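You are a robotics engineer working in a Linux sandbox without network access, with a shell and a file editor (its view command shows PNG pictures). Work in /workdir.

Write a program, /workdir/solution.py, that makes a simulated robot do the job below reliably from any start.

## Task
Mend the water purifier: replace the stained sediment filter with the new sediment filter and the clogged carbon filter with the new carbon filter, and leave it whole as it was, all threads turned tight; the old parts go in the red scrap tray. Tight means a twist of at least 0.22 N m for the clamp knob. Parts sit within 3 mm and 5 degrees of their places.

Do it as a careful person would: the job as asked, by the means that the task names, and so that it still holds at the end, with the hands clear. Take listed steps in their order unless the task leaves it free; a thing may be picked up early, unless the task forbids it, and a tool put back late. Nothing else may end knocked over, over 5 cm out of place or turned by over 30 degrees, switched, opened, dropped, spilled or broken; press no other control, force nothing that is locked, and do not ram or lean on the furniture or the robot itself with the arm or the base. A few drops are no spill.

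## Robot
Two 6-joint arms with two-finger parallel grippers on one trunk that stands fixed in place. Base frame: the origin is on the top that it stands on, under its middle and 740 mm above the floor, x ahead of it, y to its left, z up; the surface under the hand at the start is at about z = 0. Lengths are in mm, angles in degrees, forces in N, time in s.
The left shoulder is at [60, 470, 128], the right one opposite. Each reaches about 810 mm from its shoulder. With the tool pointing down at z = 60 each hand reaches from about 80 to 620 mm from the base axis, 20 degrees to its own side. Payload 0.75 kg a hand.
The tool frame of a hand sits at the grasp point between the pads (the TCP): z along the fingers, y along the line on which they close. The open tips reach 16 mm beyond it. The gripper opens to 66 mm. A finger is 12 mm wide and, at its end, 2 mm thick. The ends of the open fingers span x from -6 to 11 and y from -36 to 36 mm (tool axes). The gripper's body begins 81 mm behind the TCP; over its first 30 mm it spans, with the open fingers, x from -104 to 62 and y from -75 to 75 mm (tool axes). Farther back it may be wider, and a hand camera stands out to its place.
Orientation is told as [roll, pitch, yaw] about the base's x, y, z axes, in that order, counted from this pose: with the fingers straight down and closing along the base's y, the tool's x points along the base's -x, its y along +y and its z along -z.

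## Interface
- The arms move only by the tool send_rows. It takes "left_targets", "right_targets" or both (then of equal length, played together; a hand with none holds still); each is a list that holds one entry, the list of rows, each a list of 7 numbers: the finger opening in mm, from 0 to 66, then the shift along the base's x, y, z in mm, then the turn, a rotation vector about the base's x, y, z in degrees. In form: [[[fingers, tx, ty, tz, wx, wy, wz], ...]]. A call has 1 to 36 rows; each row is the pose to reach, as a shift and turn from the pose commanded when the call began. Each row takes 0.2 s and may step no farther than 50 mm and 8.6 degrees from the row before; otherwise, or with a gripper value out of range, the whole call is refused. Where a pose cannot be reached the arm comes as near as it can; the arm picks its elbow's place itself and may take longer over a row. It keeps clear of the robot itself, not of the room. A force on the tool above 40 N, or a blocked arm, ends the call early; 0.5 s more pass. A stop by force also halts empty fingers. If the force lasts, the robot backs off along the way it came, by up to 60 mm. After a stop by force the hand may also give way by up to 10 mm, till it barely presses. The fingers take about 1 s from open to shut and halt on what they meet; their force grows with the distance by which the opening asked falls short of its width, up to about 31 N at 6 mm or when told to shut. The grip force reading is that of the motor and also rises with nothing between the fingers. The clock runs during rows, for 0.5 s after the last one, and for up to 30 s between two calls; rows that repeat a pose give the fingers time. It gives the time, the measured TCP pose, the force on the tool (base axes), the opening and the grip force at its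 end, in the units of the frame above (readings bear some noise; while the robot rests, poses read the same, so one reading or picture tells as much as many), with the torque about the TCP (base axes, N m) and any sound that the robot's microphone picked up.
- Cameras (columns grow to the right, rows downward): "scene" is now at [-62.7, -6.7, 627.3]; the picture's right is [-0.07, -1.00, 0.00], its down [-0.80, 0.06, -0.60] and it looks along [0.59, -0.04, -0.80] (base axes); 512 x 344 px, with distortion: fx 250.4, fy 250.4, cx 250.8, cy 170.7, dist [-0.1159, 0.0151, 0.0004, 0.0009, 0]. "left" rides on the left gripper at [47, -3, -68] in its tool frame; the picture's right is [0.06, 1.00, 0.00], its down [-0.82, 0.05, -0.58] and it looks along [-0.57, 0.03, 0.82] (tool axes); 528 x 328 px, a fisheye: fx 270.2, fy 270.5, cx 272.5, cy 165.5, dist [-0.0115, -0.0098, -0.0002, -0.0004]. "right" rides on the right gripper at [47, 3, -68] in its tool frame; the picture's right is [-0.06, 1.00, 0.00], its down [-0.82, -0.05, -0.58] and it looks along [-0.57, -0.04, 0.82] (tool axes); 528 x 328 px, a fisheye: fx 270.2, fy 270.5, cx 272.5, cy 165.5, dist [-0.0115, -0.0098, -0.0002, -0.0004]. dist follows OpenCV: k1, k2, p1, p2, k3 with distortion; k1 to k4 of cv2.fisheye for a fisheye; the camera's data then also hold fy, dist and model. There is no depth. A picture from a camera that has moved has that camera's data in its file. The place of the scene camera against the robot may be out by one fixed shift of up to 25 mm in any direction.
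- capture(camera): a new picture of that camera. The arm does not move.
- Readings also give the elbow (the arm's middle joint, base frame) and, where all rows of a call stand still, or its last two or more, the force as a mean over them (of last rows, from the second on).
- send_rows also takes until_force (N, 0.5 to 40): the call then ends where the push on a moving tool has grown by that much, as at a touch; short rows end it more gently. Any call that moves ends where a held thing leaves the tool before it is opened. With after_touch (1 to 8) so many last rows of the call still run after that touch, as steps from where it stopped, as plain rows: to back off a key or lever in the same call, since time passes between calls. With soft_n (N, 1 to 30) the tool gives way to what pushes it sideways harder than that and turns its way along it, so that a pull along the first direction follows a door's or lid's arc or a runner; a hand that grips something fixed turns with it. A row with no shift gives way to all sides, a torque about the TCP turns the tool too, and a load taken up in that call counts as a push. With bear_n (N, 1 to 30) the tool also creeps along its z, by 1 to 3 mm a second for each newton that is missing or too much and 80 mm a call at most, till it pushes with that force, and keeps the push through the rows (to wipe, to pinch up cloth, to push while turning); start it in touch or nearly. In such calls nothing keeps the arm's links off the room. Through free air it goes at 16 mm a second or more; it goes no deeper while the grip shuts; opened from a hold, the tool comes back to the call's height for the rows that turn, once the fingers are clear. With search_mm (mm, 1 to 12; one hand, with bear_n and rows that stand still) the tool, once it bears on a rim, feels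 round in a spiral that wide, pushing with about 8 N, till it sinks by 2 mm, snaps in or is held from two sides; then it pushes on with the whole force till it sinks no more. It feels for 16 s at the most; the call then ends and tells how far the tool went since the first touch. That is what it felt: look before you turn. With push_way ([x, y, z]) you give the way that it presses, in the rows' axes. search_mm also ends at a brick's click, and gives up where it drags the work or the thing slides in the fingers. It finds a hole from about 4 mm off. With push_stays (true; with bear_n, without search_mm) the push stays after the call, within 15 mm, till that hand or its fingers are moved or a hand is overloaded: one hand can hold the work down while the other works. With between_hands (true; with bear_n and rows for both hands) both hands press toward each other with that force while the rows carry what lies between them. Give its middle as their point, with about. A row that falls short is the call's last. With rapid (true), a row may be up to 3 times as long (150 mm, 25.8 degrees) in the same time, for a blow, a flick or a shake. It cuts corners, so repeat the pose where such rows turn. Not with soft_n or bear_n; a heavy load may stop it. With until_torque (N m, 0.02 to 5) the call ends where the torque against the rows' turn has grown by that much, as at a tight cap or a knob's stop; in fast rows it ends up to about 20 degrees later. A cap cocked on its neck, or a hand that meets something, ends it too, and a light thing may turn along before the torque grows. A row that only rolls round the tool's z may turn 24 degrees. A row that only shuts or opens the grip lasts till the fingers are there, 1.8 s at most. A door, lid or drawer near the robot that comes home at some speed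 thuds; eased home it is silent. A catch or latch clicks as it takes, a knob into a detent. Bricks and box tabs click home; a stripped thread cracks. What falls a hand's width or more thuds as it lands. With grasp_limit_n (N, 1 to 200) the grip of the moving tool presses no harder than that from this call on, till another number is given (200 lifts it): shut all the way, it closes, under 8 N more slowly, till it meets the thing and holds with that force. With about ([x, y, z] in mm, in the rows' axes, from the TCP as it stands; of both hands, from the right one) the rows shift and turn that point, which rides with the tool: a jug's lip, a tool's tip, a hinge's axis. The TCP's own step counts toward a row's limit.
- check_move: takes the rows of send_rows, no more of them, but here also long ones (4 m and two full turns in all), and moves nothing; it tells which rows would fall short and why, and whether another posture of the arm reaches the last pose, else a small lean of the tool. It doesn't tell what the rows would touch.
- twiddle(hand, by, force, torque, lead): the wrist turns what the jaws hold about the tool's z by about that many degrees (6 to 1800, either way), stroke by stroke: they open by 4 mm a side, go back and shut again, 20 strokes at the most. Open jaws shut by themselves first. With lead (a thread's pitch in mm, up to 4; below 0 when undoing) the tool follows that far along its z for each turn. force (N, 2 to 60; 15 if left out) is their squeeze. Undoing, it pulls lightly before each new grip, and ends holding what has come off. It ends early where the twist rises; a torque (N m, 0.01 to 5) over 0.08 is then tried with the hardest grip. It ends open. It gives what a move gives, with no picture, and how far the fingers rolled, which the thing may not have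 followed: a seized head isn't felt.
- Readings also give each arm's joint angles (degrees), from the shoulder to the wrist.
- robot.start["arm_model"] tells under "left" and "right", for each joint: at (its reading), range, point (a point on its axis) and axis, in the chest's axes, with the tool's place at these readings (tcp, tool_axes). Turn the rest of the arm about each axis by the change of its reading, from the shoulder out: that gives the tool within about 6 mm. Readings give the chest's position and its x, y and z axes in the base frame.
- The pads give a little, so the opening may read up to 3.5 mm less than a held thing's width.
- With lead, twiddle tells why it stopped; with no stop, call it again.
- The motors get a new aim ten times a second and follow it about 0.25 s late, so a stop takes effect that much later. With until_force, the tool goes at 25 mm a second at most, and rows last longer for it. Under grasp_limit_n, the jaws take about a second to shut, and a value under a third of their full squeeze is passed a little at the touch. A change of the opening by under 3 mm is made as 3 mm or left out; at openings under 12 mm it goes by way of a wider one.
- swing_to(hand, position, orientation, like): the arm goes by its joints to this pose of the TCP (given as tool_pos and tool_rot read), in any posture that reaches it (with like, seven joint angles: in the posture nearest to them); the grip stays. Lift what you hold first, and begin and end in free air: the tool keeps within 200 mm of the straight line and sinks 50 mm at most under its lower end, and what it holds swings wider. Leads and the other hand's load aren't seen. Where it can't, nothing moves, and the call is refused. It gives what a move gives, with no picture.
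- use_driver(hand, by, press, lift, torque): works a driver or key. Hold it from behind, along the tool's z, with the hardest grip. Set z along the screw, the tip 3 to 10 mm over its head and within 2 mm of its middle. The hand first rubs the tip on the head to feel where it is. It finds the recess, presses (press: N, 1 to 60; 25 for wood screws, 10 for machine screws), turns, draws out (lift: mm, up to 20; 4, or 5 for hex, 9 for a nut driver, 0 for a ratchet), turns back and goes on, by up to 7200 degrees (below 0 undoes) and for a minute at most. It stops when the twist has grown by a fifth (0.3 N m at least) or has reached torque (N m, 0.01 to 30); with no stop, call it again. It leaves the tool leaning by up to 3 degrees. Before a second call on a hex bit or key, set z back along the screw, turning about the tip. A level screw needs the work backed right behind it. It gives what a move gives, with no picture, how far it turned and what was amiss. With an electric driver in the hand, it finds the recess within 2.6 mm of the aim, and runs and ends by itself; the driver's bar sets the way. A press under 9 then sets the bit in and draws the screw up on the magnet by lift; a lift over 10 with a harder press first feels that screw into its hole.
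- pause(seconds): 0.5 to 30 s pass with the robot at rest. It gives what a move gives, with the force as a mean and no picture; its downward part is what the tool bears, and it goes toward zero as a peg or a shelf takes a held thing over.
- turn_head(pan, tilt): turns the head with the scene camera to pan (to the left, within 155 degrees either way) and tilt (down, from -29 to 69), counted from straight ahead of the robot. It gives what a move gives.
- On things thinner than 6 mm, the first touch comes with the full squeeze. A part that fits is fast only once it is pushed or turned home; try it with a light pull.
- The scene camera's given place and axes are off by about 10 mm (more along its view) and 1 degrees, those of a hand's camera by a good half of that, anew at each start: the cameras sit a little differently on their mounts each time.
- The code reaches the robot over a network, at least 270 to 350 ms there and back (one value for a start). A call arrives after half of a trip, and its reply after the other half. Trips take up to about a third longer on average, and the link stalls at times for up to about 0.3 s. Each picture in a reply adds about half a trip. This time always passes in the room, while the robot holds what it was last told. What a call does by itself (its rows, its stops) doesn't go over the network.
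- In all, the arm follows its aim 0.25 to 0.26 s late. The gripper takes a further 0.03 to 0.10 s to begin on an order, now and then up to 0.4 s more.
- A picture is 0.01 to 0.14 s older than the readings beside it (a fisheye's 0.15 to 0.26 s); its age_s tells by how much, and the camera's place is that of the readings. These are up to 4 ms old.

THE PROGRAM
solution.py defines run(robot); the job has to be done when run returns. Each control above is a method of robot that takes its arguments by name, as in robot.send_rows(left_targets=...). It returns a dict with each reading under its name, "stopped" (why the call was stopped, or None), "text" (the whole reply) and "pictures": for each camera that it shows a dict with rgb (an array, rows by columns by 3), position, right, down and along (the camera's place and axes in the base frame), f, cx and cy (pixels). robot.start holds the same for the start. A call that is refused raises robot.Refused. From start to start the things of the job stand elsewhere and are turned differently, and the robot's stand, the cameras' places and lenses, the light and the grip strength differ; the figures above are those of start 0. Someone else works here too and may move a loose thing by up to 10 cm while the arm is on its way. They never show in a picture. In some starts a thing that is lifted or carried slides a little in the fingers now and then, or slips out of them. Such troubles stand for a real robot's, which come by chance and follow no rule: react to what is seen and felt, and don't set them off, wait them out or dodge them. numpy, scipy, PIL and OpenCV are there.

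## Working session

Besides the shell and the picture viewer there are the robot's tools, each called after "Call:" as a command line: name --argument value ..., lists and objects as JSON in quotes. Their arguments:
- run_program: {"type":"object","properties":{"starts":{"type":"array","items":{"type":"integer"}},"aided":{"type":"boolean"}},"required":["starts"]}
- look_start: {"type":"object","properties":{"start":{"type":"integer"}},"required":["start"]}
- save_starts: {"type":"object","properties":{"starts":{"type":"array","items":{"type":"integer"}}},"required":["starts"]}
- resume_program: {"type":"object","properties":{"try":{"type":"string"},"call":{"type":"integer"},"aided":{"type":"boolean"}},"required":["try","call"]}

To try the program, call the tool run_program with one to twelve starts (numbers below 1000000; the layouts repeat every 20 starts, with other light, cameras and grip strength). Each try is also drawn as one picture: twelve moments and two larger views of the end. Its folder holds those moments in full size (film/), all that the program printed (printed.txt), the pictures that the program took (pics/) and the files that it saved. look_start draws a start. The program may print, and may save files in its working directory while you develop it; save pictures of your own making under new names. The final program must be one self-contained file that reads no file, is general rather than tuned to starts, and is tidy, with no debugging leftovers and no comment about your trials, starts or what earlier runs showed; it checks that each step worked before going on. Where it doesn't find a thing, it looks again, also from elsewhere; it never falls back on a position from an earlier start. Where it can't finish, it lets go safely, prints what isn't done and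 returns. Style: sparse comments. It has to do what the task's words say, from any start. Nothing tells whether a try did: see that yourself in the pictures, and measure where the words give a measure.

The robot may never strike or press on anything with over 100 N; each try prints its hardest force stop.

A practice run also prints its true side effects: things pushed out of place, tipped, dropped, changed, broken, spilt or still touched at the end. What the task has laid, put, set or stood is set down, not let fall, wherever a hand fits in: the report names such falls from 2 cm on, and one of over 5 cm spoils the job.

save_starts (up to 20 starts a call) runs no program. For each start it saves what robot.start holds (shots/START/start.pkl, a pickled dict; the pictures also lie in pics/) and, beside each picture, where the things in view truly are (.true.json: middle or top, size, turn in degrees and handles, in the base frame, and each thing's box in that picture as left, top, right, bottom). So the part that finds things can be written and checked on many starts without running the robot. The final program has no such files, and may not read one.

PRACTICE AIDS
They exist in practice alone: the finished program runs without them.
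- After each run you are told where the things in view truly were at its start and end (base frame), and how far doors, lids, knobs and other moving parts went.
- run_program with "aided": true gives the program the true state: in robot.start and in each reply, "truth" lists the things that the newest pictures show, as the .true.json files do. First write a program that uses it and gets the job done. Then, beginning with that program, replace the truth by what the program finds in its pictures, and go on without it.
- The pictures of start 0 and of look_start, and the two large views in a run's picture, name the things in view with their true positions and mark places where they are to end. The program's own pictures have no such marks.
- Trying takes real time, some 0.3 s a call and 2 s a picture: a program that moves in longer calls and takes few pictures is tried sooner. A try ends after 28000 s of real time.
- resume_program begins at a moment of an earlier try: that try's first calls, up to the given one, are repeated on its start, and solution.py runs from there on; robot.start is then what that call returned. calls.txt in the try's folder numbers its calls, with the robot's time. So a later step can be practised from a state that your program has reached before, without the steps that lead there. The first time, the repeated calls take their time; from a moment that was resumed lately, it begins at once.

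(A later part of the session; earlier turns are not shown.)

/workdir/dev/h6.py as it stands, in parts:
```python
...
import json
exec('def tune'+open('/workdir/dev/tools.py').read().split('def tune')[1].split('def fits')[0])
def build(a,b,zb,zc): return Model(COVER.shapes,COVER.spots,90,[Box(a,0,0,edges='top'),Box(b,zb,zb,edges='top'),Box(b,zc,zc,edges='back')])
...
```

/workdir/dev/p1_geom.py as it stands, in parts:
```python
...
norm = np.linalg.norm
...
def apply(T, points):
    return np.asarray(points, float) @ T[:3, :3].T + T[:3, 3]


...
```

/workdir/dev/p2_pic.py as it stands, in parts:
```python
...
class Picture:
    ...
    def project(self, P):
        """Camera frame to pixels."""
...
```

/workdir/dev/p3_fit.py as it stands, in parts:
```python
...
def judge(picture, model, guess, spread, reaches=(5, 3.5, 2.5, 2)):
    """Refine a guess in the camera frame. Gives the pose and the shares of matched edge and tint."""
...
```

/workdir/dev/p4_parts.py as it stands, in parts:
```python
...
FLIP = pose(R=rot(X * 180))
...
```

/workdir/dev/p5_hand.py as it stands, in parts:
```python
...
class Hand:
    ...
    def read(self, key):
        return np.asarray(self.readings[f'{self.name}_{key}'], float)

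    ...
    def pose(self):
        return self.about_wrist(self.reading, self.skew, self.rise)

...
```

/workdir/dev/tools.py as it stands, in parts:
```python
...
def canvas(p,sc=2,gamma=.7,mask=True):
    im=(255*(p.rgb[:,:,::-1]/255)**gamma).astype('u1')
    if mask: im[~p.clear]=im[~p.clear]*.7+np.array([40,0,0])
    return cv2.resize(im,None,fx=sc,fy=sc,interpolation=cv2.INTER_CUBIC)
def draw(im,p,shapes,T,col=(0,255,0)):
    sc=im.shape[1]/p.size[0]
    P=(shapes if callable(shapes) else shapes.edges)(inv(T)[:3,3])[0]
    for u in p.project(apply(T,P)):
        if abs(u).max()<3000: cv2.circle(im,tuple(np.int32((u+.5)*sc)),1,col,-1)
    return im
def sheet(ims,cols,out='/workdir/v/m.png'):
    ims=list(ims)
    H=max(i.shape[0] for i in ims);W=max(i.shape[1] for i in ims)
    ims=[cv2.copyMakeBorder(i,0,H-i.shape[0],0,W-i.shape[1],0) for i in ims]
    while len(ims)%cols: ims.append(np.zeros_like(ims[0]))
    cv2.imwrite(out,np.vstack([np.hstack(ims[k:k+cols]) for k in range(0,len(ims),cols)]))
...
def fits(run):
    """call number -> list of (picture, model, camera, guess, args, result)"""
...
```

```bash
cd /workdir && cat > /tmp/v.py <<'E'
exec(open('/workdir/dev/tools.py').read())
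ims=[]
for r,ns in (('050_start57',(107,109,114)),('050_start54',(107,109,113)),('050_start55',(122,124,131))):
    F=fits(r)
    for n in ns:
        p,m,cam,g,args,o=F[n][-1]; T=o[0]; u=p.project(apply(T,m.middle)); s=norm(T[:3,3])/40
        A=[]
        for flip in (0,1):
            G=T@pose(Z*25)@FLIP if flip else T
            sp=[10,10,10,4,4,.01]; f=max((judge(p,m,G@pose(Z*dz),sp) for dz in (-4,0,4)),key=lambda f:f.share)
            im=cv2.getRectSubPix(draw(canvas(p,s,.5,False),p,m,f.pose),(260,260),tuple(map(float,u*s))); cv2.putText(im,f'{n} {flip} q{f.share:.2f}',(5,15),0,.5,(0,255,255),1); ims.append(im)
sheet(ims,6)
E
python3 /tmp/v.py
```

```text
(no output)
```

View /workdir/v/m.png

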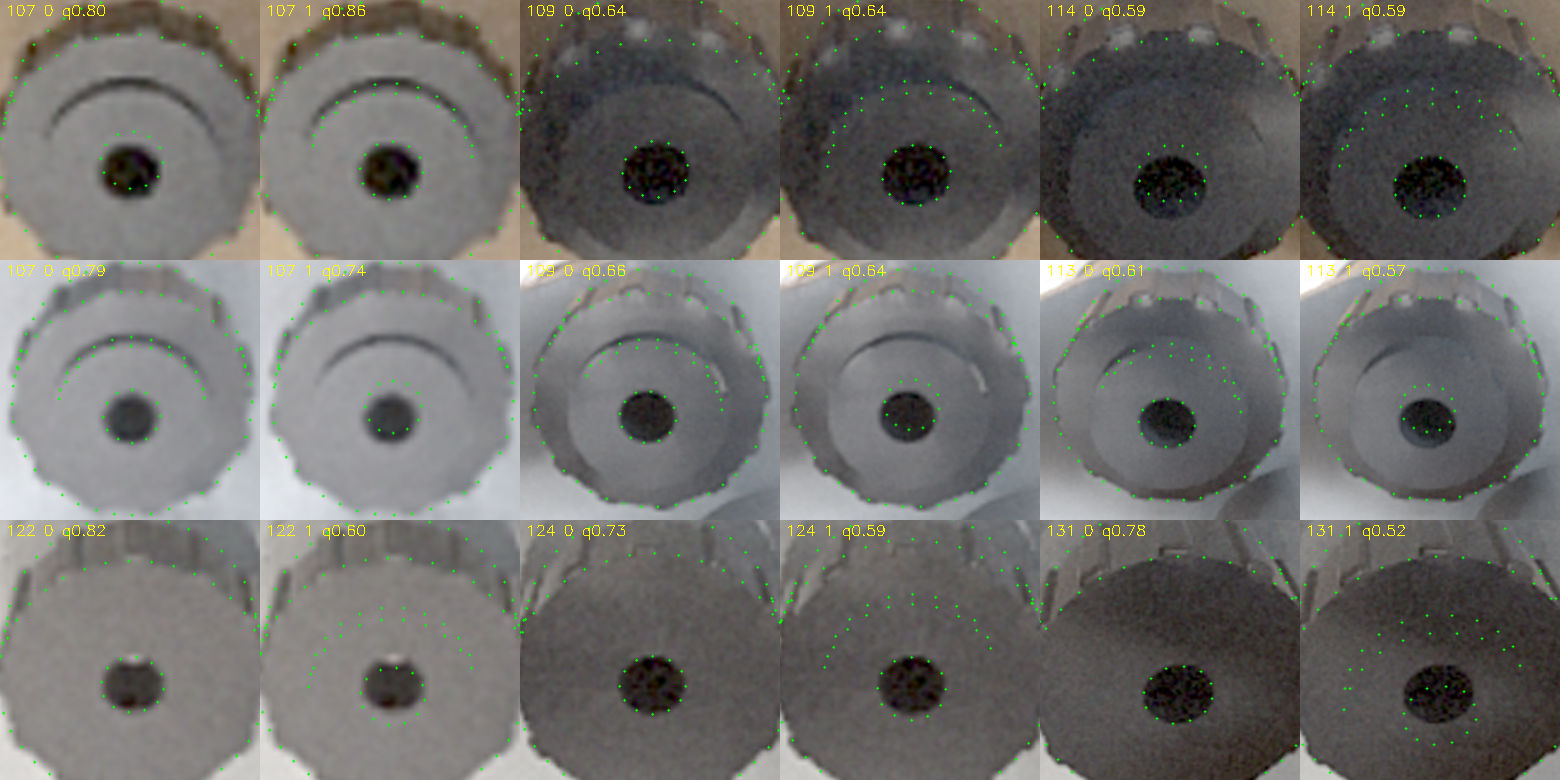

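```bash
cd /workdir; wc -l dev/p[0-9]_*.py; cat dev/p0_*.py dev/p1_*.py dev/p2_*.py
```

```text
   16 dev/p0_head.py
  117 dev/p1_geom.py
  139 dev/p2_pic.py
  339 dev/p3_fit.py
  107 dev/p4_parts.py
  242 dev/p5_hand.py
   58 dev/p6_a_search.py
  387 dev/p6_job.py
  364 dev/p7_steps.py
 1769 total
"""Replace the sediment and carbon filters of the water purifier.

Poses are 4 x 4 matrices in mm; angles are in degrees. The arms' readings are too coarse for this
job, so every part is measured in the hand's camera by fitting its outline to the picture.
"""
import collections
import copy
import functools
import itertools

import cv2
import numpy as np
from scipy import ndimage
from scipy.optimize import least_squares
from scipy.spatial.transform import Rotation

# ---------------------------------------------------------------- geometry

X, Y, Z = np.eye(3)
DOWN = np.diag([-1.0, 1.0, -1.0])
SHOULDER = {'left': np.array([60.0, 470.0, 128.0]), 'right': np.array([60.0, -470.0, 128.0])}
OTHER = {'left': 'right', 'right': 'left'}
WRIST_TO_TCP = 199.7
ARM_SPAN = 605.9
JOINT_RANGE = np.array([-150, -95, 8, -110, 22, -165]), np.array([150, 64, 172, 110, 120, 165])
WORK_AREA = np.array([-30.0, -480]), np.array([570.0, 480])
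inv = np.linalg.inv
norm = np.linalg.norm


def rot(vector):
    return cv2.Rodrigues(np.radians(np.asarray(vector, float)))[0]


def rotvec(R):
    return np.degrees(Rotation.from_matrix(R).as_rotvec())


def pose(p=(0, 0, 0), R=None):
    T = np.eye(4)
    T[:3, 3] = p
    if R is not None:
        T[:3, :3] = R
    return T


def upright(x, y, z=0.0, yaw=0.0):
    return pose((x, y, z), rot(Z * yaw))


def shifted(T, by):
    return pose(by) @ T


def apply(T, points):
    return np.asarray(points, float) @ T[:3, :3].T + T[:3, 3]


def turned(R, centre):
    return pose(centre, R) @ pose(-centre)


def unit(v):
    return v / (norm(v, axis=-1, keepdims=True) + 1e-12)


def wrap(angle, period=360.0):
    return (angle + period / 2) % period - period / 2


def heading(v):
    return np.degrees(np.arctan2(v[1], v[0]))


def yaw_of(T):
    return heading(T[:3, 0])


def lean_of(T):
    return np.degrees(np.arccos(np.clip(T[2, 2], -1, 1)))


def align(a, b, share=1.0):
    """The smallest rotation that takes direction a to direction b, or a share of it."""
    axis = np.cross(a, b)
    return rot(unit(axis) * share * np.degrees(np.arctan2(norm(axis), np.dot(a, b))))


def bearing(hand, p):
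    return heading(np.asarray(p)[:2] - SHOULDER[hand][:2])


def pointing(yaw, tilt=0.0):
    """Fingers down, their tips swung forward by tilt along the heading yaw."""
    return rot(Z * yaw) @ rot(-Y * tilt) @ DOWN


def slack(hand, T):
    """How far the wrist is from the arm's full stretch at this tool pose."""
    return ARM_SPAN - norm(T[:3, 3] - T[:3, 2] * WRIST_TO_TCP - SHOULDER[hand])


def joints(hand, T):
    """The six joint angles of a tool pose, elbow up."""
    wrist = T[:3, 3] - T[:3, 2] * WRIST_TO_TCP - SHOULDER[hand]
    upper, crank = np.hypot(59.6, 300), np.degrees(np.arctan2(59.6, 300))
    bend = np.arccos(np.clip((wrist @ wrist - upper ** 2 - 300 ** 2) / (600 * upper), -1, 1))
    raised = np.arctan2(norm(wrist[:2]), wrist[2]) - np.arctan2(300 * np.sin(bend), upper + 300 * np.cos(bend))
    forearm = rot(Z * heading(wrist)) @ rot(Y * np.degrees(raised + bend))
    return np.array([heading(wrist), np.degrees(raised) - crank, np.degrees(bend) + crank,
                     *Rotation.from_matrix(forearm.T @ T[:3, :3]).as_euler('ZYZ', degrees=True)])


def tool_at(hand, q):
    upper = rot(Z * q[0]) @ rot(Y * q[1])
    forearm = upper @ rot(Y * q[2])
    R = forearm @ rot(Z * q[3]) @ rot(Y * q[4]) @ rot(Z * q[5])
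    return pose(SHOULDER[hand] + upper @ [59.6, 0, 300] + forearm[:, 2] * 300 + R[:, 2] * WRIST_TO_TCP, R)


def spin_of(hand, T):
    """The tool's turn about the vertical, counted from the arm's own plane."""
    flat = align(T[:3, 2], -Z) @ T[:3, :3]
    return wrap(heading(-flat[:, 0]) - bearing(hand, T[:3, 3] - T[:3, 2] * WRIST_TO_TCP))


def between(hand, A, B, share):
    """A pose on the straight way from A to B that keeps the wrist within its range."""
    p, z = A[:3, 3] + (B[:3, 3] - A[:3, 3]) * share, align(A[:3, 2], B[:3, 2], share) @ A[:3, 2]
    first, last = (bearing(hand, T[:3, 3] - T[:3, 2] * WRIST_TO_TCP) + spin_of(hand, T) for T in (A, B))
    return pose(p, align(-Z, z) @ pointing(first + (last - first) * share))


# ---------------------------------------------------------------- pictures

# Hue and its tolerance, then the ranges of saturation and of brightness.
TINTS = {'blue': (214, 14, 0.3, 1, 0.12, 1), 'red': (2, 9, 0.33, 1, 0.2, 1), 'purple': (290, 32, 0.15, 0.5, 0.25, 1),
         'green': (132, 25, 0.25, 1, 0.08, 1), 'pink': (322, 22, 0.14, 0.7, 0.2, 1), 'brown': (27, 12, 0.3, 1, 0.08, 1),
         'white': (0, 180, 0, 0.2, 0.5, 1), 'grey': (0, 180, 0, 0.22, 0.14, 0.9), 'dark': (0, 180, 0, 0.34, 0, 0.6)}
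UNKNOWN = 0.35


class Picture:
    def __init__(self, data):
        self.rgb = data['rgb'].astype(np.float32)
        self.smooth = cv2.GaussianBlur(self.rgb, (0, 0), 0.8)
        self.focal = np.array([data['f'], data['fy']])
        self.centre = np.array([data['cx'], data['cy']])
        self.dist = np.asarray(data['dist'], float)
        self.fisheye = data['model'] == 'fisheye'
        u, _, vt = np.linalg.svd(np.array([data['right'], data['down'], data['along']]).T)
        self.pose = pose(data['position'], u @ vt)
        self.size = self.rgb.shape[1::-1]
        cols, rows = np.meshgrid(np.arange(self.size[0]), np.arange(self.size[1]))
        radius = np.hypot(cols - self.centre[0], rows - self.centre[1])
        self.clear = (cols > 2) & (rows > 2) & (cols < self.size[0] - 3) & (rows < self.size[1] - 3)
        if self.fisheye:
            self.clear &= radius < 268

    def altered(self, **changes):
        other = copy.copy(self)
        vars(other).update({'tints': self.tints, **changes})
        vars(other).pop('edge_maps', None)
        return other

    def shrunk(self, scale):
        shrink = lambda image: cv2.resize(image.astype(np.float32), None, fx=scale, fy=scale, interpolation=cv2.INTER_AREA)
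        clear = shrink(self.clear) > 0.9
        return self.altered(rgb=shrink(self.rgb), smooth=shrink(self.smooth), tints=np.array([shrink(tint) for tint in self.tints]),
                            clear=clear, size=clear.shape[::-1], focal=self.focal * scale, centre=(self.centre + 0.5) * scale - 0.5)

    def warmth(self):
        """The picture without its shading, in which a white thing shows only its silhouette."""
        warm = 100 + 120 * (self.smooth[..., [0] * 3] - self.smooth[..., [2] * 3]) / (self.smooth.max(-1, keepdims=True) + 15)
        return self.altered(rgb=warm, smooth=warm)

    def changes(self, before):
        """The picture with only what differs from an earlier one."""
        change = np.log((self.smooth + 15) / (before.smooth + 15))
        changed = ndimage.binary_opening(norm(change - np.median(change, (0, 1)), axis=-1) > 0.2, np.ones((3, 3)))
        changed = ndimage.binary_dilation(changed, iterations=6)
        return self.altered(tints=self.tints * changed, clear=self.clear & changed)

    def project(self, P):
        """Camera frame to pixels."""
        k = self.dist
        if self.fisheye:
            r = np.hypot(P[..., 0], P[..., 1]) + 1e-9
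            angle = np.arctan2(r, P[..., 2])
            t = np.minimum(angle, 1.4) ** 2
            gain = angle * (1 + t * (k[0] + t * (k[1] + t * (k[2] + t * k[3])))) / r
        else:
            depth = np.maximum(P[..., 2], 1.0)
            t = np.minimum((P[..., 0] ** 2 + P[..., 1] ** 2) / depth ** 2, 3.0)
            gain = (1 + t * (k[0] + t * (k[1] + t * k[4]))) / depth
        return P[..., :2] * gain[..., None] * self.focal + self.centre

    def rays(self, pixels):
        """Pixels to unit directions in the camera frame."""
        xy = (np.asarray(pixels, float) - self.centre) / self.focal
        seen = norm(xy, axis=-1) + 1e-9
        k = self.dist if self.fisheye else self.dist[[0, 1, 4, 4]] * [1, 1, 1, 0]
        r = seen
        for _ in range(12):
            t = r * r
            r = seen / (1 + t * (k[0] + t * (k[1] + t * (k[2] + t * k[3]))))
        angle = r if self.fisheye else np.arctan(r)
        return np.concatenate([xy * (np.sin(angle) / seen)[..., None], np.cos(angle)[..., None]], -1)

    def shows(self, uv):
        cols = np.clip(np.rint(uv[..., 0]).astype(int), 0, self.size[0] - 1)
        rows = np.clip(np.rint(uv[..., 1]).astype(int), 0, self.size[1] - 1)
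        return self.clear[rows, cols]

    def colours(self, uv):
        flat = np.asarray(uv, np.float32).reshape(len(uv), -1, 2)
        found = cv2.remap(self.smooth, flat, None, cv2.INTER_LINEAR, borderMode=cv2.BORDER_REPLICATE)
        return found.reshape(*np.shape(uv)[:-1], 3)

    def outline(self, points, tangents):
        """Pixels and picture normals of edge points given in the camera frame."""
        uv = self.project(points)
        along = unit(self.project(points + 0.2 * tangents) - uv)
        return uv, along[:, ::-1] * [1, -1]

    def crossings(self, uv, normals, reach, sign=0):
        """Offsets and strengths (0 to 1) of the picture's edges along each normal."""
        steps = np.arange(-reach - 1, reach + 1.01, 0.5)
        line = uv[:, None] + steps[:, None] * normals[:, None]
        aside = normals[:, None, ::-1] * [1.5, -1.5]
        profile = (self.colours(line) + self.colours(line + aside) + self.colours(line - aside)) / 3
        change = profile[:, 2:] - profile[:, :-2]
        slope = norm(change, axis=-1)
        slope[np.reshape(sign, (-1, 1)) * change.sum(-1) < 0] = 0
        before, at, after = slope[:, :-2], slope[:, 1:-1], slope[:, 2:]
        peak = (at >= before) & (at > after) & self.shows(line[:, 2:-2])
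        offsets = steps[2:-2] + 0.25 * (before - after) / np.minimum(before - 2 * at + after, -1e-6) * peak
        contrast = np.maximum(at - 1.5, 0) / (profile[:, 2:-2].mean(-1) + 30)
        return offsets, peak * contrast / (contrast + 0.08)

    def tints(self):
        """How well each pixel matches each tint, from 0 to 1."""
        hue, saturation, value = cv2.split(cv2.cvtColor(self.smooth / 255, cv2.COLOR_RGB2HSV))
        saturation = saturation * np.minimum(value / 0.15, 1)
        beyond = [np.max([(np.abs(wrap(hue - middle)) - tolerance) / 10, (pale - saturation) / 0.08,
                          (saturation - deep) / 0.08, (dark - value) / 0.1, (value - bright) / 0.12], 0)
                  for middle, tolerance, pale, deep, dark, bright in TINTS.values()]
        return np.where(self.clear, np.clip(1 - np.array(beyond), 0, 1), UNKNOWN)

    def sample(self, maps, layers, points):
        """Values of stacked maps at points given in the camera frame."""
        uv = np.rint(self.project(points.astype(np.float32))).astype(int)
        return maps[layers, np.clip(uv[..., 1], 0, self.size[1] - 1), np.clip(uv[..., 0], 0, self.size[0] - 1)]

    def edge_maps(self):
        """Nearness to an edge, for each of eight directions of its normal."""
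        soft = cv2.GaussianBlur(self.rgb, (0, 0), 1.2)
        dx, dy = (cv2.Sobel(soft, cv2.CV_32F, i, 1 - i, scale=1 / 8) for i in (1, 0))
        light = soft.mean(-1) + 30
        maps = []
        for a in np.arange(8) * np.pi / 8:
            across = norm(dx * np.cos(a) + dy * np.sin(a), axis=-1)
            along = norm(dy * np.cos(a) - dx * np.sin(a), axis=-1)
            contrast = (np.maximum(across - 1.5 * along - 1.0, 0) / light).astype(np.float32)
            strength = contrast / (contrast + 0.06) * self.clear
            strength = cv2.GaussianBlur(cv2.dilate(strength, np.ones((3, 3))), (0, 0), 1.5)
            maps.append(np.where(self.clear, strength, 0.2))
        return np.array(maps, np.float32)
```

```bash
cd /workdir; cat dev/p3_*.py dev/p4_*.py
```

```text
# ---------------------------------------------------------------- outline fitting

def line(a, b, spacing):
    a, b = np.asarray(a, float), np.asarray(b, float)
    n = max(2, int(norm(b - a) / spacing))
    return a + (b - a) * ((np.arange(n) + 0.5) / n)[:, None], np.tile(unit(b - a), (n, 1))


def stack(edges):
    return tuple(np.vstack(column) for column in zip(*edges))


class Cylinder:
    def __init__(self, radius, z0, z1, at=(0, 0), edges='top side foot', solid=True):
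        self.radius, self.z0, self.z1, self.edges, self.solid = radius, z0, z1, edges, solid
        self.at = np.array([*at, 0.0])

    def rim(self, z, n=24):
        a = np.arange(n) * 2 * np.pi / n
        out = np.stack([np.cos(a), np.sin(a), 0 * a], 1)
        return self.at + self.radius * out + Z * z, np.cross(Z, out)

    def corners(self):
        return np.vstack([self.rim(self.z0)[0], self.rim(self.z1)[0]])

    def gap(self, points):
        return norm((points - self.at)[..., :2], axis=-1) - self.radius

    def outline(self, eye):
        n = int(max(12, 2.2 * self.radius))
        parts = []
        for name, z, facing in (('top', self.z1, 0), ('foot', self.z0, 0), ('back', self.z1, -1), ('front', self.z0, 1), ('front', self.z1, 1)):
            if name in self.edges:
                points, tangents = self.rim(z, n)
                shown = facing * ((points - self.at) * (eye - points))[:, :2].sum(1) >= 0
                parts.append((points[shown], tangents[shown]))
        toward = eye - self.at
        distance = norm(toward[:2])
        if 'side' in self.edges and distance > self.radius + 2:
            for side in (1, -1):
                a = np.arctan2(toward[1], toward[0]) + side * np.arccos(self.radius / distance)
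                p = self.at + self.radius * np.array([np.cos(a), np.sin(a), 0])
                parts.append(line(p + Z * self.z0, p + Z * self.z1, 4.0))
        return parts

    def crossing(self, points, rays):
        p, d = (points - self.at)[:, :2], rays[:, :2]
        a, b = (d * d).sum(1) + 1e-9, (p * d).sum(1)
        root = np.sqrt(np.maximum(b * b - a * ((p * p).sum(1) - (self.radius - 0.3) ** 2), 0))
        return (-b - root) / a, (-b + root) / a


class Box:
    def __init__(self, half, z0, z1, at=(0, 0), edges='top side foot', solid=True, chamfer=3.0):
        self.half, self.z0, self.z1, self.edges, self.solid = np.ones(2) * half, z0, z1, edges, solid
        self.at, self.chamfer = np.array([*at, 0.0]), chamfer

    @property
    def plan(self):
        return self.at + np.array([[1, 1, 0], [-1, 1, 0], [-1, -1, 0], [1, -1, 0]]) * [*self.half, 0]

    def corners(self):
        return np.array([a + (b - a) * s + Z * z for a, b in zip(self.plan, np.roll(self.plan, 1, 0))
                         for s in np.arange(0, 1, 0.1) for z in (self.z0, self.z1)])

    def gap(self, points):
        return norm(np.maximum(np.abs((points - self.at)[..., :2]) - self.half, 0), axis=-1)

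    def outline(self, eye):
        parts = []
        for a, b in zip(self.plan, np.roll(self.plan, -1, 0)):
            cut = unit(b - a) * self.chamfer
            for z, name in ((self.z1, 'top'), (self.z0, 'foot')):
                if name in self.edges or (name == 'top' and 'back' in self.edges and np.cross(b - a, eye - a)[2] > 0):
                    parts.append(line(a + cut + Z * z, b - cut + Z * z, 4.0 if name == 'top' else 7.0))
            if 'side' in self.edges:
                parts.append(line(a + Z * self.z0, a + Z * self.z1, 6.0))
        return parts

    def crossing(self, points, rays):
        p, d = (points - self.at)[:, :2], rays[:, :2] + 1e-9
        a, b = (0.3 - self.half - p) / d, (self.half - 0.3 - p) / d
        return np.minimum(a, b).max(1), np.maximum(a, b).min(1)


class Model:
    """Solids and coloured spots about an origin at the thing's foot. It looks alike after a turn by period.

    The edges of its sole matter only once it has fallen. If hollow, it has too many inside to tell apart.
    """

    def __init__(self, shapes, spots, period, sole=(), hollow=False):
        self.shapes, self.spots, self.period, self.sole, self.hollow = shapes, spots, period, sole, hollow
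        self.corners = np.vstack([shape.corners() for shape in shapes])
        self.radius, self.height = norm(self.corners[:, :2], axis=1).max(), self.corners[:, 2].max()
        self.middle = Z * self.height / 2

    def stance(self, foot, lean):
        """The pose in which it rests over a point, leaning by so much."""
        R = rot(Y * lean)
        return pose(foot - R @ self.middle * [1, 1, 0] - Z * (self.corners @ R[2]).min(), R)

    def summit(self, T):
        return np.array([*apply(T, self.middle)[:2], apply(T, self.corners)[:, 2].max()])

    def whole(self):
        return Model([*self.shapes, *self.sole], self.spots, self.period, hollow=self.hollow)

    def joined(self, other, at):
        shapes = [copy.copy(shape) for shape in other.shapes]
        for shape in shapes:
            shape.at, shape.z0, shape.z1 = shape.at + [*at[:2], 0], shape.z0 + at[2], shape.z1 + at[2]
        return Model(self.shapes + shapes, self.spots + [(tint, points + at) for tint, points in other.spots], self.period)

    def visible(self, points, eye):
        rays = eye - points + 1e-9
        seen = np.ones(len(points), bool)
        for shape in self.shapes:
            if shape.solid:
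                first, last = shape.crossing(points, rays)
                low, high = np.sort([(z - points[:, 2]) / rays[:, 2] for z in (shape.z0 + 0.3, shape.z1 - 0.3)], 0)
                seen &= np.maximum(np.maximum(first, low), 0) >= np.minimum(np.minimum(last, high), 1)
        return seen

    def edges(self, eye):
        """Points and tangents of the edges that can be seen from eye."""
        points, tangents = stack(edge for shape in self.shapes for edge in shape.outline(eye))
        seen = self.visible(points, eye)
        return points[seen], tangents[seen]

    def dots(self, eye):
        """The spots that can be seen from eye, and for each the index of its tint."""
        points = np.vstack([points for _, points in self.spots])
        tints = np.concatenate([[list(TINTS).index(tint)] * len(points) for tint, points in self.spots])
        seen = self.visible(points, eye)
        return points[seen], tints[seen]


def hide(picture, polygon, margin=3):
    mask = np.zeros(picture.clear.shape, np.uint8)
    corners = [np.rint(np.clip(polygon, -2000, 2000)).astype(np.int32)]
    cv2.fillPoly(mask, corners, 1)
    cv2.polylines(mask, corners, True, 1, 2 * margin)
    picture.clear = picture.clear & (mask == 0)


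def hide_hull(picture, points):
    hide(picture, cv2.convexHull(picture.project(points).astype(np.float32))[:, 0])


def hide_shapes(picture, shapes, T):
    for shape in shapes:
        hide_hull(picture, apply(T, shape.corners()))


def nudged(T, step):
    return T @ pose(step[:3], rot(step[3:]))


def difference(A, B):
    D = inv(A) @ B
    return np.concatenate([D[:3, 3], rotvec(D[:3, :3])])


def refine(picture, edges, T, prior, spread, reaches=(7, 4, 2.5, 2), sign=0):
    """Pull the pose T (camera frame) onto the picture's edges. Gives it, its share of matched edge and their count."""
    weight = 1 / np.asarray(spread, float) ** 2
    for reach in reaches:
        points, tangents = edges(inv(T)[:3, 3])
        uv, normals = picture.outline(apply(T, points), tangents @ T[:3, :3].T)
        shown = picture.shows(uv)
        if shown.sum() < 8:
            return T, 0.0, 0
        points, uv, normals = points[shown], uv[shown], normals[shown]
        offsets, strengths = picture.crossings(uv, normals, reach, sign)
        index = np.arange(len(uv))
        for width in (reach * 0.7, reach * 0.45, reach * 0.3):
            moved = ((picture.project(apply(T, points)) - uv) * normals).sum(1)
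            slopes = np.stack([((picture.project(apply(nudged(T, step), points)) - uv) * normals).sum(1) - moved
                               for step in np.eye(6) * 0.05], 1) / 0.05
            gaps = offsets - moved[:, None]
            votes = strengths / (1 + (gaps / width) ** 2)
            best = votes.argmax(1)
            gap, strength = gaps[index, best], strengths[index, best]
            trust = strength / (1 + (gap / width) ** 2) ** 2 / max(width, 1.0) ** 2
            T = nudged(T, np.linalg.solve(slopes.T @ (slopes * trust[:, None]) + np.diag(weight),
                                          slopes.T @ (trust * gap) - weight * difference(prior, T)))
    matched = np.minimum(strength / 0.45, 1) * np.exp(-0.5 * (gap / 1.0) ** 2)
    return T, matched.mean(), len(matched)


def slide(picture, edges, T, window, keep):
    """The best shifts of the outline across the picture, as (score, pose)."""
    points, tangents = edges(inv(T)[:3, 3])
    placed = apply(T, points)
    uv, normals = picture.outline(placed, tangents @ T[:3, :3].T)
    near = (placed[:, 2] > 0) & (np.abs(uv - np.divide(picture.size, 2)) < np.divide(picture.size, 2) + window).all(1)
    if near.sum() < 8:
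        return []
    uv, normals = uv[near], normals[near]
    way = np.rint(np.arctan2(normals[:, 1], normals[:, 0]) / np.pi * 8).astype(int) % 8
    steps = np.arange(-window, window + 1, 2)
    cols, rows = (np.clip(np.rint(uv[:, i, None] + steps).astype(int), 0, picture.size[i] - 1) for i in (0, 1))
    score = (picture.edge_maps[way[:, None, None], rows[:, :, None], cols[:, None, :]] - 0.2).sum(0) / np.sqrt(len(uv))
    peaks = np.argwhere(score == ndimage.maximum_filter(score, 5))
    middle = np.median(uv, 0)
    found = []
    for r, c in sorted(peaks, key=lambda rc: -score[tuple(rc)])[:keep]:
        turn = align(picture.rays(middle), picture.rays(middle + steps[[c, r]]))
        found.append((score[r, c], pose(R=turn) @ T))
    return found


def steps(limit, step):
    n = int(np.ceil(limit / step - 0.3))
    return np.linspace(-limit, limit, 2 * n + 1) if n > 0 else np.zeros(1)


def sweep(picture, model, camera, guess, radius, lift, turn, keep, edges=True):
    """Try the guess shifted on a grid and turned about the vertical. Gives the best few as (score, pose)."""
    middle, level = apply(guess, model.middle), abs(guess[2, 2]) > 0.999
    grain = (3 if edges else 6) * norm(apply(camera @ guess, Z * model.height)) / picture.focal[0]
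    across = steps(radius, grain)
    shifts = np.stack(np.meshgrid(across, across, steps(lift, 2 * grain), indexing='ij'), -1)
    places = middle[:2] + shifts[..., :2]
    inside = ((places > WORK_AREA[0]) & (places < WORK_AREA[1])).all(-1)
    offsets = (shifts @ camera[:3, :3].T)[..., None, :]
    period, lever = (model.period, model.radius) if level else (360, max(model.radius, model.height / 2))
    poses = [turned(rot(Z * yaw), middle) @ guess
             for yaw in steps(min(turn, period / 2), np.degrees(grain / lever) * (1.5 if edges else 2.5))]
    scores = []
    for T in camera @ poses:
        points, tints = model.dots(inv(T)[:3, 3])
        thin = slice(None, None, len(points) // 50 + 1)
        score = 0.5 * picture.sample(picture.tints, tints[thin], apply(T, points[thin]) + offsets).mean(-1)
        if edges:
            points, tangents = model.edges(inv(T)[:3, 3])
            uv, normals = picture.outline(apply(T, points), tangents @ T[:3, :3].T)
            near = np.flatnonzero((np.abs(uv - picture.centre) < picture.centre + 40).all(1))
            near = near[::len(near) // 130 + 1]
            ways = np.rint(np.arctan2(normals[near, 1], normals[near, 0]) / np.pi * 8).astype(int) % 8
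            score += picture.sample(picture.edge_maps, ways, apply(T, points[near]) + offsets).sum(-1) / max(len(near), 30)
        score *= inside
        scores.append(ndimage.gaussian_filter(score, 0 if edges else 1))
    scores = np.array(scores)
    peaks = np.argwhere(scores == ndimage.maximum_filter(scores, 5))
    return [(scores[tuple(i)], shifted(poses[i[0]], shifts[tuple(i[1:])]))
            for i in peaks[np.argsort(-scores[tuple(peaks.T)])[:keep]]]


Fit = collections.namedtuple('Fit', 'pose share tint')


def judge(picture, model, guess, spread, reaches=(5, 3.5, 2.5, 2)):
    """Refine a guess in the camera frame. Gives the pose and the shares of matched edge and tint."""
    T, share, count = refine(picture, model.edges, guess, guess, spread, reaches)
    points, tints = model.dots(inv(T)[:3, 3])
    shown = picture.shows(picture.project(apply(T, points)))
    tint = picture.sample(picture.tints, tints[shown], apply(T, points[shown])).mean() if shown.sum() > 2 else 0.0
    return Fit(T, share * min(count / 30, 1), tint)


def merit(fit):
    return fit.share + 0.5 * fit.tint


def suited(picture, model, T):
    return picture.warmth() if model.hollow and inv(T)[2, 3] < 0 else picture


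def locate(picture, model, camera, guess, radius, lift, turn, lean):
    """Search a picture for a thing near a guess. Gives the best fit."""
    picture = suited(picture, model, camera @ guess)
    guesses = [guess]
    near = 25 * norm(apply(camera @ guess, Z * model.height)) / picture.focal[0]
    if radius > near:
        guesses = [T for _, T in sweep(picture, model, camera, guess, radius, 0, turn, 3, edges=False)] + guesses
    starts = [start for T in guesses for start in sweep(picture, model, camera, T, min(radius, near), lift, turn, 2)]
    spread = [15, 15, lift + 1, lean, lean, max(lean, 5) if model.period else 0.01]
    reaches = (9, 6, 4, 2.5, 2) if lean > 5 else (5, 3.5, 2.5, 2)
    return max((judge(picture, model, camera @ T, spread, reaches) for _, T in sorted(starts, key=lambda start: -start[0])[:4]), key=merit)


def coarse(picture, model, T):
    """The picture, shrunk so that the thing at this pose is a few dozen pixels across."""
    return picture.shrunk(min(24 * norm(apply(T, model.middle)) / max(model.radius, model.height / 2) / picture.focal[0], 1))


def appraise(picture, model, T):
    """Fit a rough pose in the camera frame. Gives the fit and its credit, below 0 if the picture speaks against it."""
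    spread = [10, 10, 10, 8, 8, 6] if model.period else [10, 10, 10, 4, 4, 0.01]
    picture = suited(picture, model, T)
    small = coarse(picture, model, T)
    T, share, _ = judge(picture, model, judge(small, model, T, spread).pose, spread)
    eye = inv(T)[:3, 3]
    cells = np.unique(np.rint(small.project(apply(T, model.edges(eye)[0])) / 1.7), axis=0) * 1.7
    points, tints = model.dots(eye)
    inside = small.sample(small.tints, tints, apply(T, points)).mean()
    body = np.zeros(small.clear.shape, np.uint8)
    cv2.fillConvexPoly(body, cv2.convexHull(np.rint(small.project(apply(T, model.corners))).astype(np.int32)), 1)
    around = (np.abs(ndimage.distance_transform_edt(1 - body) - 4) < 2) & small.clear
    outside = small.tints[np.bincount(tints).argmax()][around].sum() / (around.sum() + 100)
    return T, (share - 0.5) * small.shows(cells).sum() / np.sqrt(100 * len(cells)) + 0.6 * (inside - UNKNOWN - outside)


TIP_NEAR, TIP_FAR = np.array([8.69, 0.1, 16.08]), np.array([-1.49, -0.04, 15.91])
FINGER_INSIDE, FINGER_OUTSIDE = np.array([-0.364, 0.101, -1]), np.array([0.18, 0.509, -1])


def finger_outline(opening):
    parts = [line(TIP_NEAR + 20 * FINGER_OUTSIDE, TIP_NEAR + 1.5 * FINGER_OUTSIDE, 1.5),
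             line(TIP_NEAR - X, TIP_FAR + X, 1.0),
             line(TIP_FAR + 1.5 * FINGER_INSIDE, TIP_FAR + 45 * FINGER_INSIDE, 2.5)]
    points, tangents = stack(parts)
    points = points + Y * opening / 2
    return np.vstack([points, points * [1, -1, 1]]), np.vstack([tangents, tangents * [-1, 1, -1]])


def hide_fingers(picture, tool, opening):
    knuckle = TIP_NEAR + 19 * FINGER_OUTSIDE
    path = [knuckle + Y * 250, knuckle + Y * 60, knuckle, TIP_NEAR, TIP_FAR, TIP_FAR + 80 * FINGER_INSIDE]
    points = np.vstack([np.linspace(a, b, 8) for a, b in zip(path, path[1:])]) + Y * opening / 2
    for side in (1, -1):
        uv = picture.project(apply(tool, points * [1, side, 1]))
        border = picture.centre[0] + side * 400
        hide(picture, np.vstack([uv, [uv[-1, 0], 400], [border, 400], [border, uv[0, 1]]]))


def find_fingers(picture, nominal, opening):
    """The tool's true pose in its camera's frame, from the fingers' outline."""
    edges = lambda eye: finger_outline(opening)
    nominal = nominal @ pose(X * 2.7)
    guesses = [shifted(nominal, Z * depth) for depth in (-14, -7, 0, 7, 14)]
    starts = sorted((s for guess in guesses for s in slide(picture, edges, guess, 36, 2)), key=lambda s: -s[0])
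    fits = [refine(picture, edges, pose(T[:3, 3], nominal[:3, :3]), nominal, [5, 5, 7, 0.3, 0.3, 0.4], sign=-1)
            for _, T in starts[:4]]
    return max(fits, key=lambda fit: fit[1])[:2]


# ---------------------------------------------------------------- the parts

def circle(radius, z, n=8):
    return Cylinder(radius, z, z).rim(z, n)[0]


def square(half, z):
    return np.array([[x, y, z] for x in (-half, 0, half) for y in (-half, 0, half) if x or y], float)


def ring(radius, z):
    return Cylinder(radius, z, z, edges='top', solid=False)


def filter_model(tint):
    spots = np.vstack([circle(5, 100, 4), circle(12, 100), *(circle(22, z, 5) for z in (35, 60))])
    return Model([Cylinder(22, 0, 96, edges='side foot back'), Cylinder(19.25, 96, 100, edges='top'),
                  *(ring(22, z) for z in (74, 86))], [(tint, spots)], 0, [ring(22, z) for z in (14, 26)])


def tray_model(tint, height):
    spots = np.vstack([square(30, 4), square(58, 4), Box(70, 0, height - 3).corners()[1::2]])
    return Model([Box(75, 0, height, edges='top', solid=False, chamfer=16)], [(tint, spots)], 90)


SOCKETS = {'sediment': np.array([-38.0, -38, 26]), 'carbon': np.array([38.0, -38, 26]),
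           'membrane': np.array([38.0, 38, 26]), 'mineral': np.array([-38.0, 38, 26])}
COVER = Model([Box(75, 0, 56.5), Cylinder(17, 63, 76.25, edges='top side')],
              [('blue', np.vstack([circle(4, 78, 4), circle(11, 78, 12)])),
               ('white', np.vstack([square(35, 56.5), square(66, 56.5), square(75, 28), square(35, 0), square(70, 0)]))], 90, hollow=True)
COVER_OUTLINE = Model([Box(74.6, 0, 53.5, edges='back side foot')], [], 90)
HEAD = Model([Box(70, 7, 13, edges='top foot'), Cylinder(20.5, 13, 33), ring(4.6, 33),
              *(Cylinder(27.75, 0, 7, at[:2], '', False) for at in SOCKETS.values())],
             [('grey', np.vstack([circle(14, 33, 4), *(square(half, z) for half in (45, 64) for z in (7, 13))]))], 90,
             [ring(4.6, 7), *(Cylinder(radius, 0, 7, at[:2], edges, False) for at in SOCKETS.values()
                              for radius, edges in ((27.75, 'front'), (23, 'back')))])
KNOB = Model([Cylinder(18, 4, 21, edges='top side'), ring(4.2, 21), Cylinder(11, 0, 4, edges='')],
             [('dark', np.vstack([circle(7, 21, 5), circle(13, 21, 10), circle(18, 12), circle(14, 4)]))], 0,
             [ring(18, 4), ring(4.2, 0), Cylinder(11, 0, 4, edges='front')])

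HEAD_SEAT, KNOB_SEAT, COVER_SEAT = Z * 119, Z * 152, Z * 125
PITCH, THREAD, SWEEP, TWIST = 1.25, 7.5, 330.0, 0.3
BASE = Box(74.5, 0, 26, edges='top', chamfer=8)
TAP, TAP_ANYWHERE = Box((32, 14), 0, 125, (100, 0), '', False), Cylinder(131, 0, 125, (0, 0), '', False)
ROD = Cylinder(4, 26, 164.5, edges='top side')
CLOSED_BODY = Model([BASE, TAP_ANYWHERE, ROD, Box(56, 26, 126, edges='')], [('white', square(69, 26))], 90)
STRIPPED_BODY = Model([*CLOSED_BODY.shapes[:3], *(Cylinder(22, 26, 126, at[:2], 'top') for at in SOCKETS.values())],
                      CLOSED_BODY.spots, 90)
OPEN_BODY = Model([BASE, TAP, ROD, *(Cylinder(27.75, 26, 37.5, at[:2], edges='top') for at in SOCKETS.values())],
                  [('white', square(69, 26))], 360)
OPEN_BODY = OPEN_BODY.joined(filter_model('green'), SOCKETS['membrane']).joined(filter_model('pink'), SOCKETS['mineral'])

ROBOT = [Cylinder(55, 0, 700), *(Cylinder(72, 0, 700, at[:2]) for at in SHOULDER.values())]


PAD = np.array([2.5, 0, 13])


def holding(point, yaw, tilt):
    """The tool pose with the pads at a point."""
    return pose(point, pointing(yaw, tilt)) @ pose(-PAD)


YAWS = np.arange(0, 360, 15)
TURNS = np.array([upright(0, 0, 0, yaw) for yaw in YAWS])
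HOLDS = np.array([[holding((0, 0, 0), yaw, tilt) for tilt in range(-40, 53, 4)] for yaw in YAWS])
FLIP = pose(R=rot(X * 180))


class Grip:
    """Tool poses, in a thing's frame, that put the pads where it is width across. Drawn back by over, the hand is clear."""

    def __init__(self, holds, width, over):
        self.holds, self.width, self.over = holds, width, over
        self.opening = np.clip(width + 20, 40, 66)


def under_grip(point, width, over, tilt):
    """A grip from below, on any of four sides, that closes toward the thing's axis."""
    across = [upright(*point, heading(point) + way) @ FLIP for way in (90, -90)]
    holds = np.array([holding((0, 0, 0), 0, lean) for lean in steps(tilt, 4)])
    return Grip(np.array([turn @ T @ holds for turn in TURNS[::6] for T in across]), width, over)


class Thing:
    """Something on the table. The pads take it at the height contact; depth frees it from its seat.

    When it is astray it may have fallen and lean by about one of leans.
    """

    def __init__(self, name, own, contact=0, width=0, depth=0, leans=(0, 90), under=None):
        self.name, self.own, self.contact, self.depth, self.leans = name, own, contact, depth, leans
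        self.top, self.under = Grip(pose(Z * contact) @ HOLDS, width, own.height - contact), under
        self.pose, self.astray = upright(300, 0), False
        self.parts, self.views = {}, {}

    @property
    def model(self):
        if self.astray:
            return self.own.whole()
        return functools.reduce(lambda model, part: model.joined(part.own, self.parts[part][:3, 3]), self.parts, self.own)

    @property
    def summit(self):
        return self.model.summit(self.pose)
```

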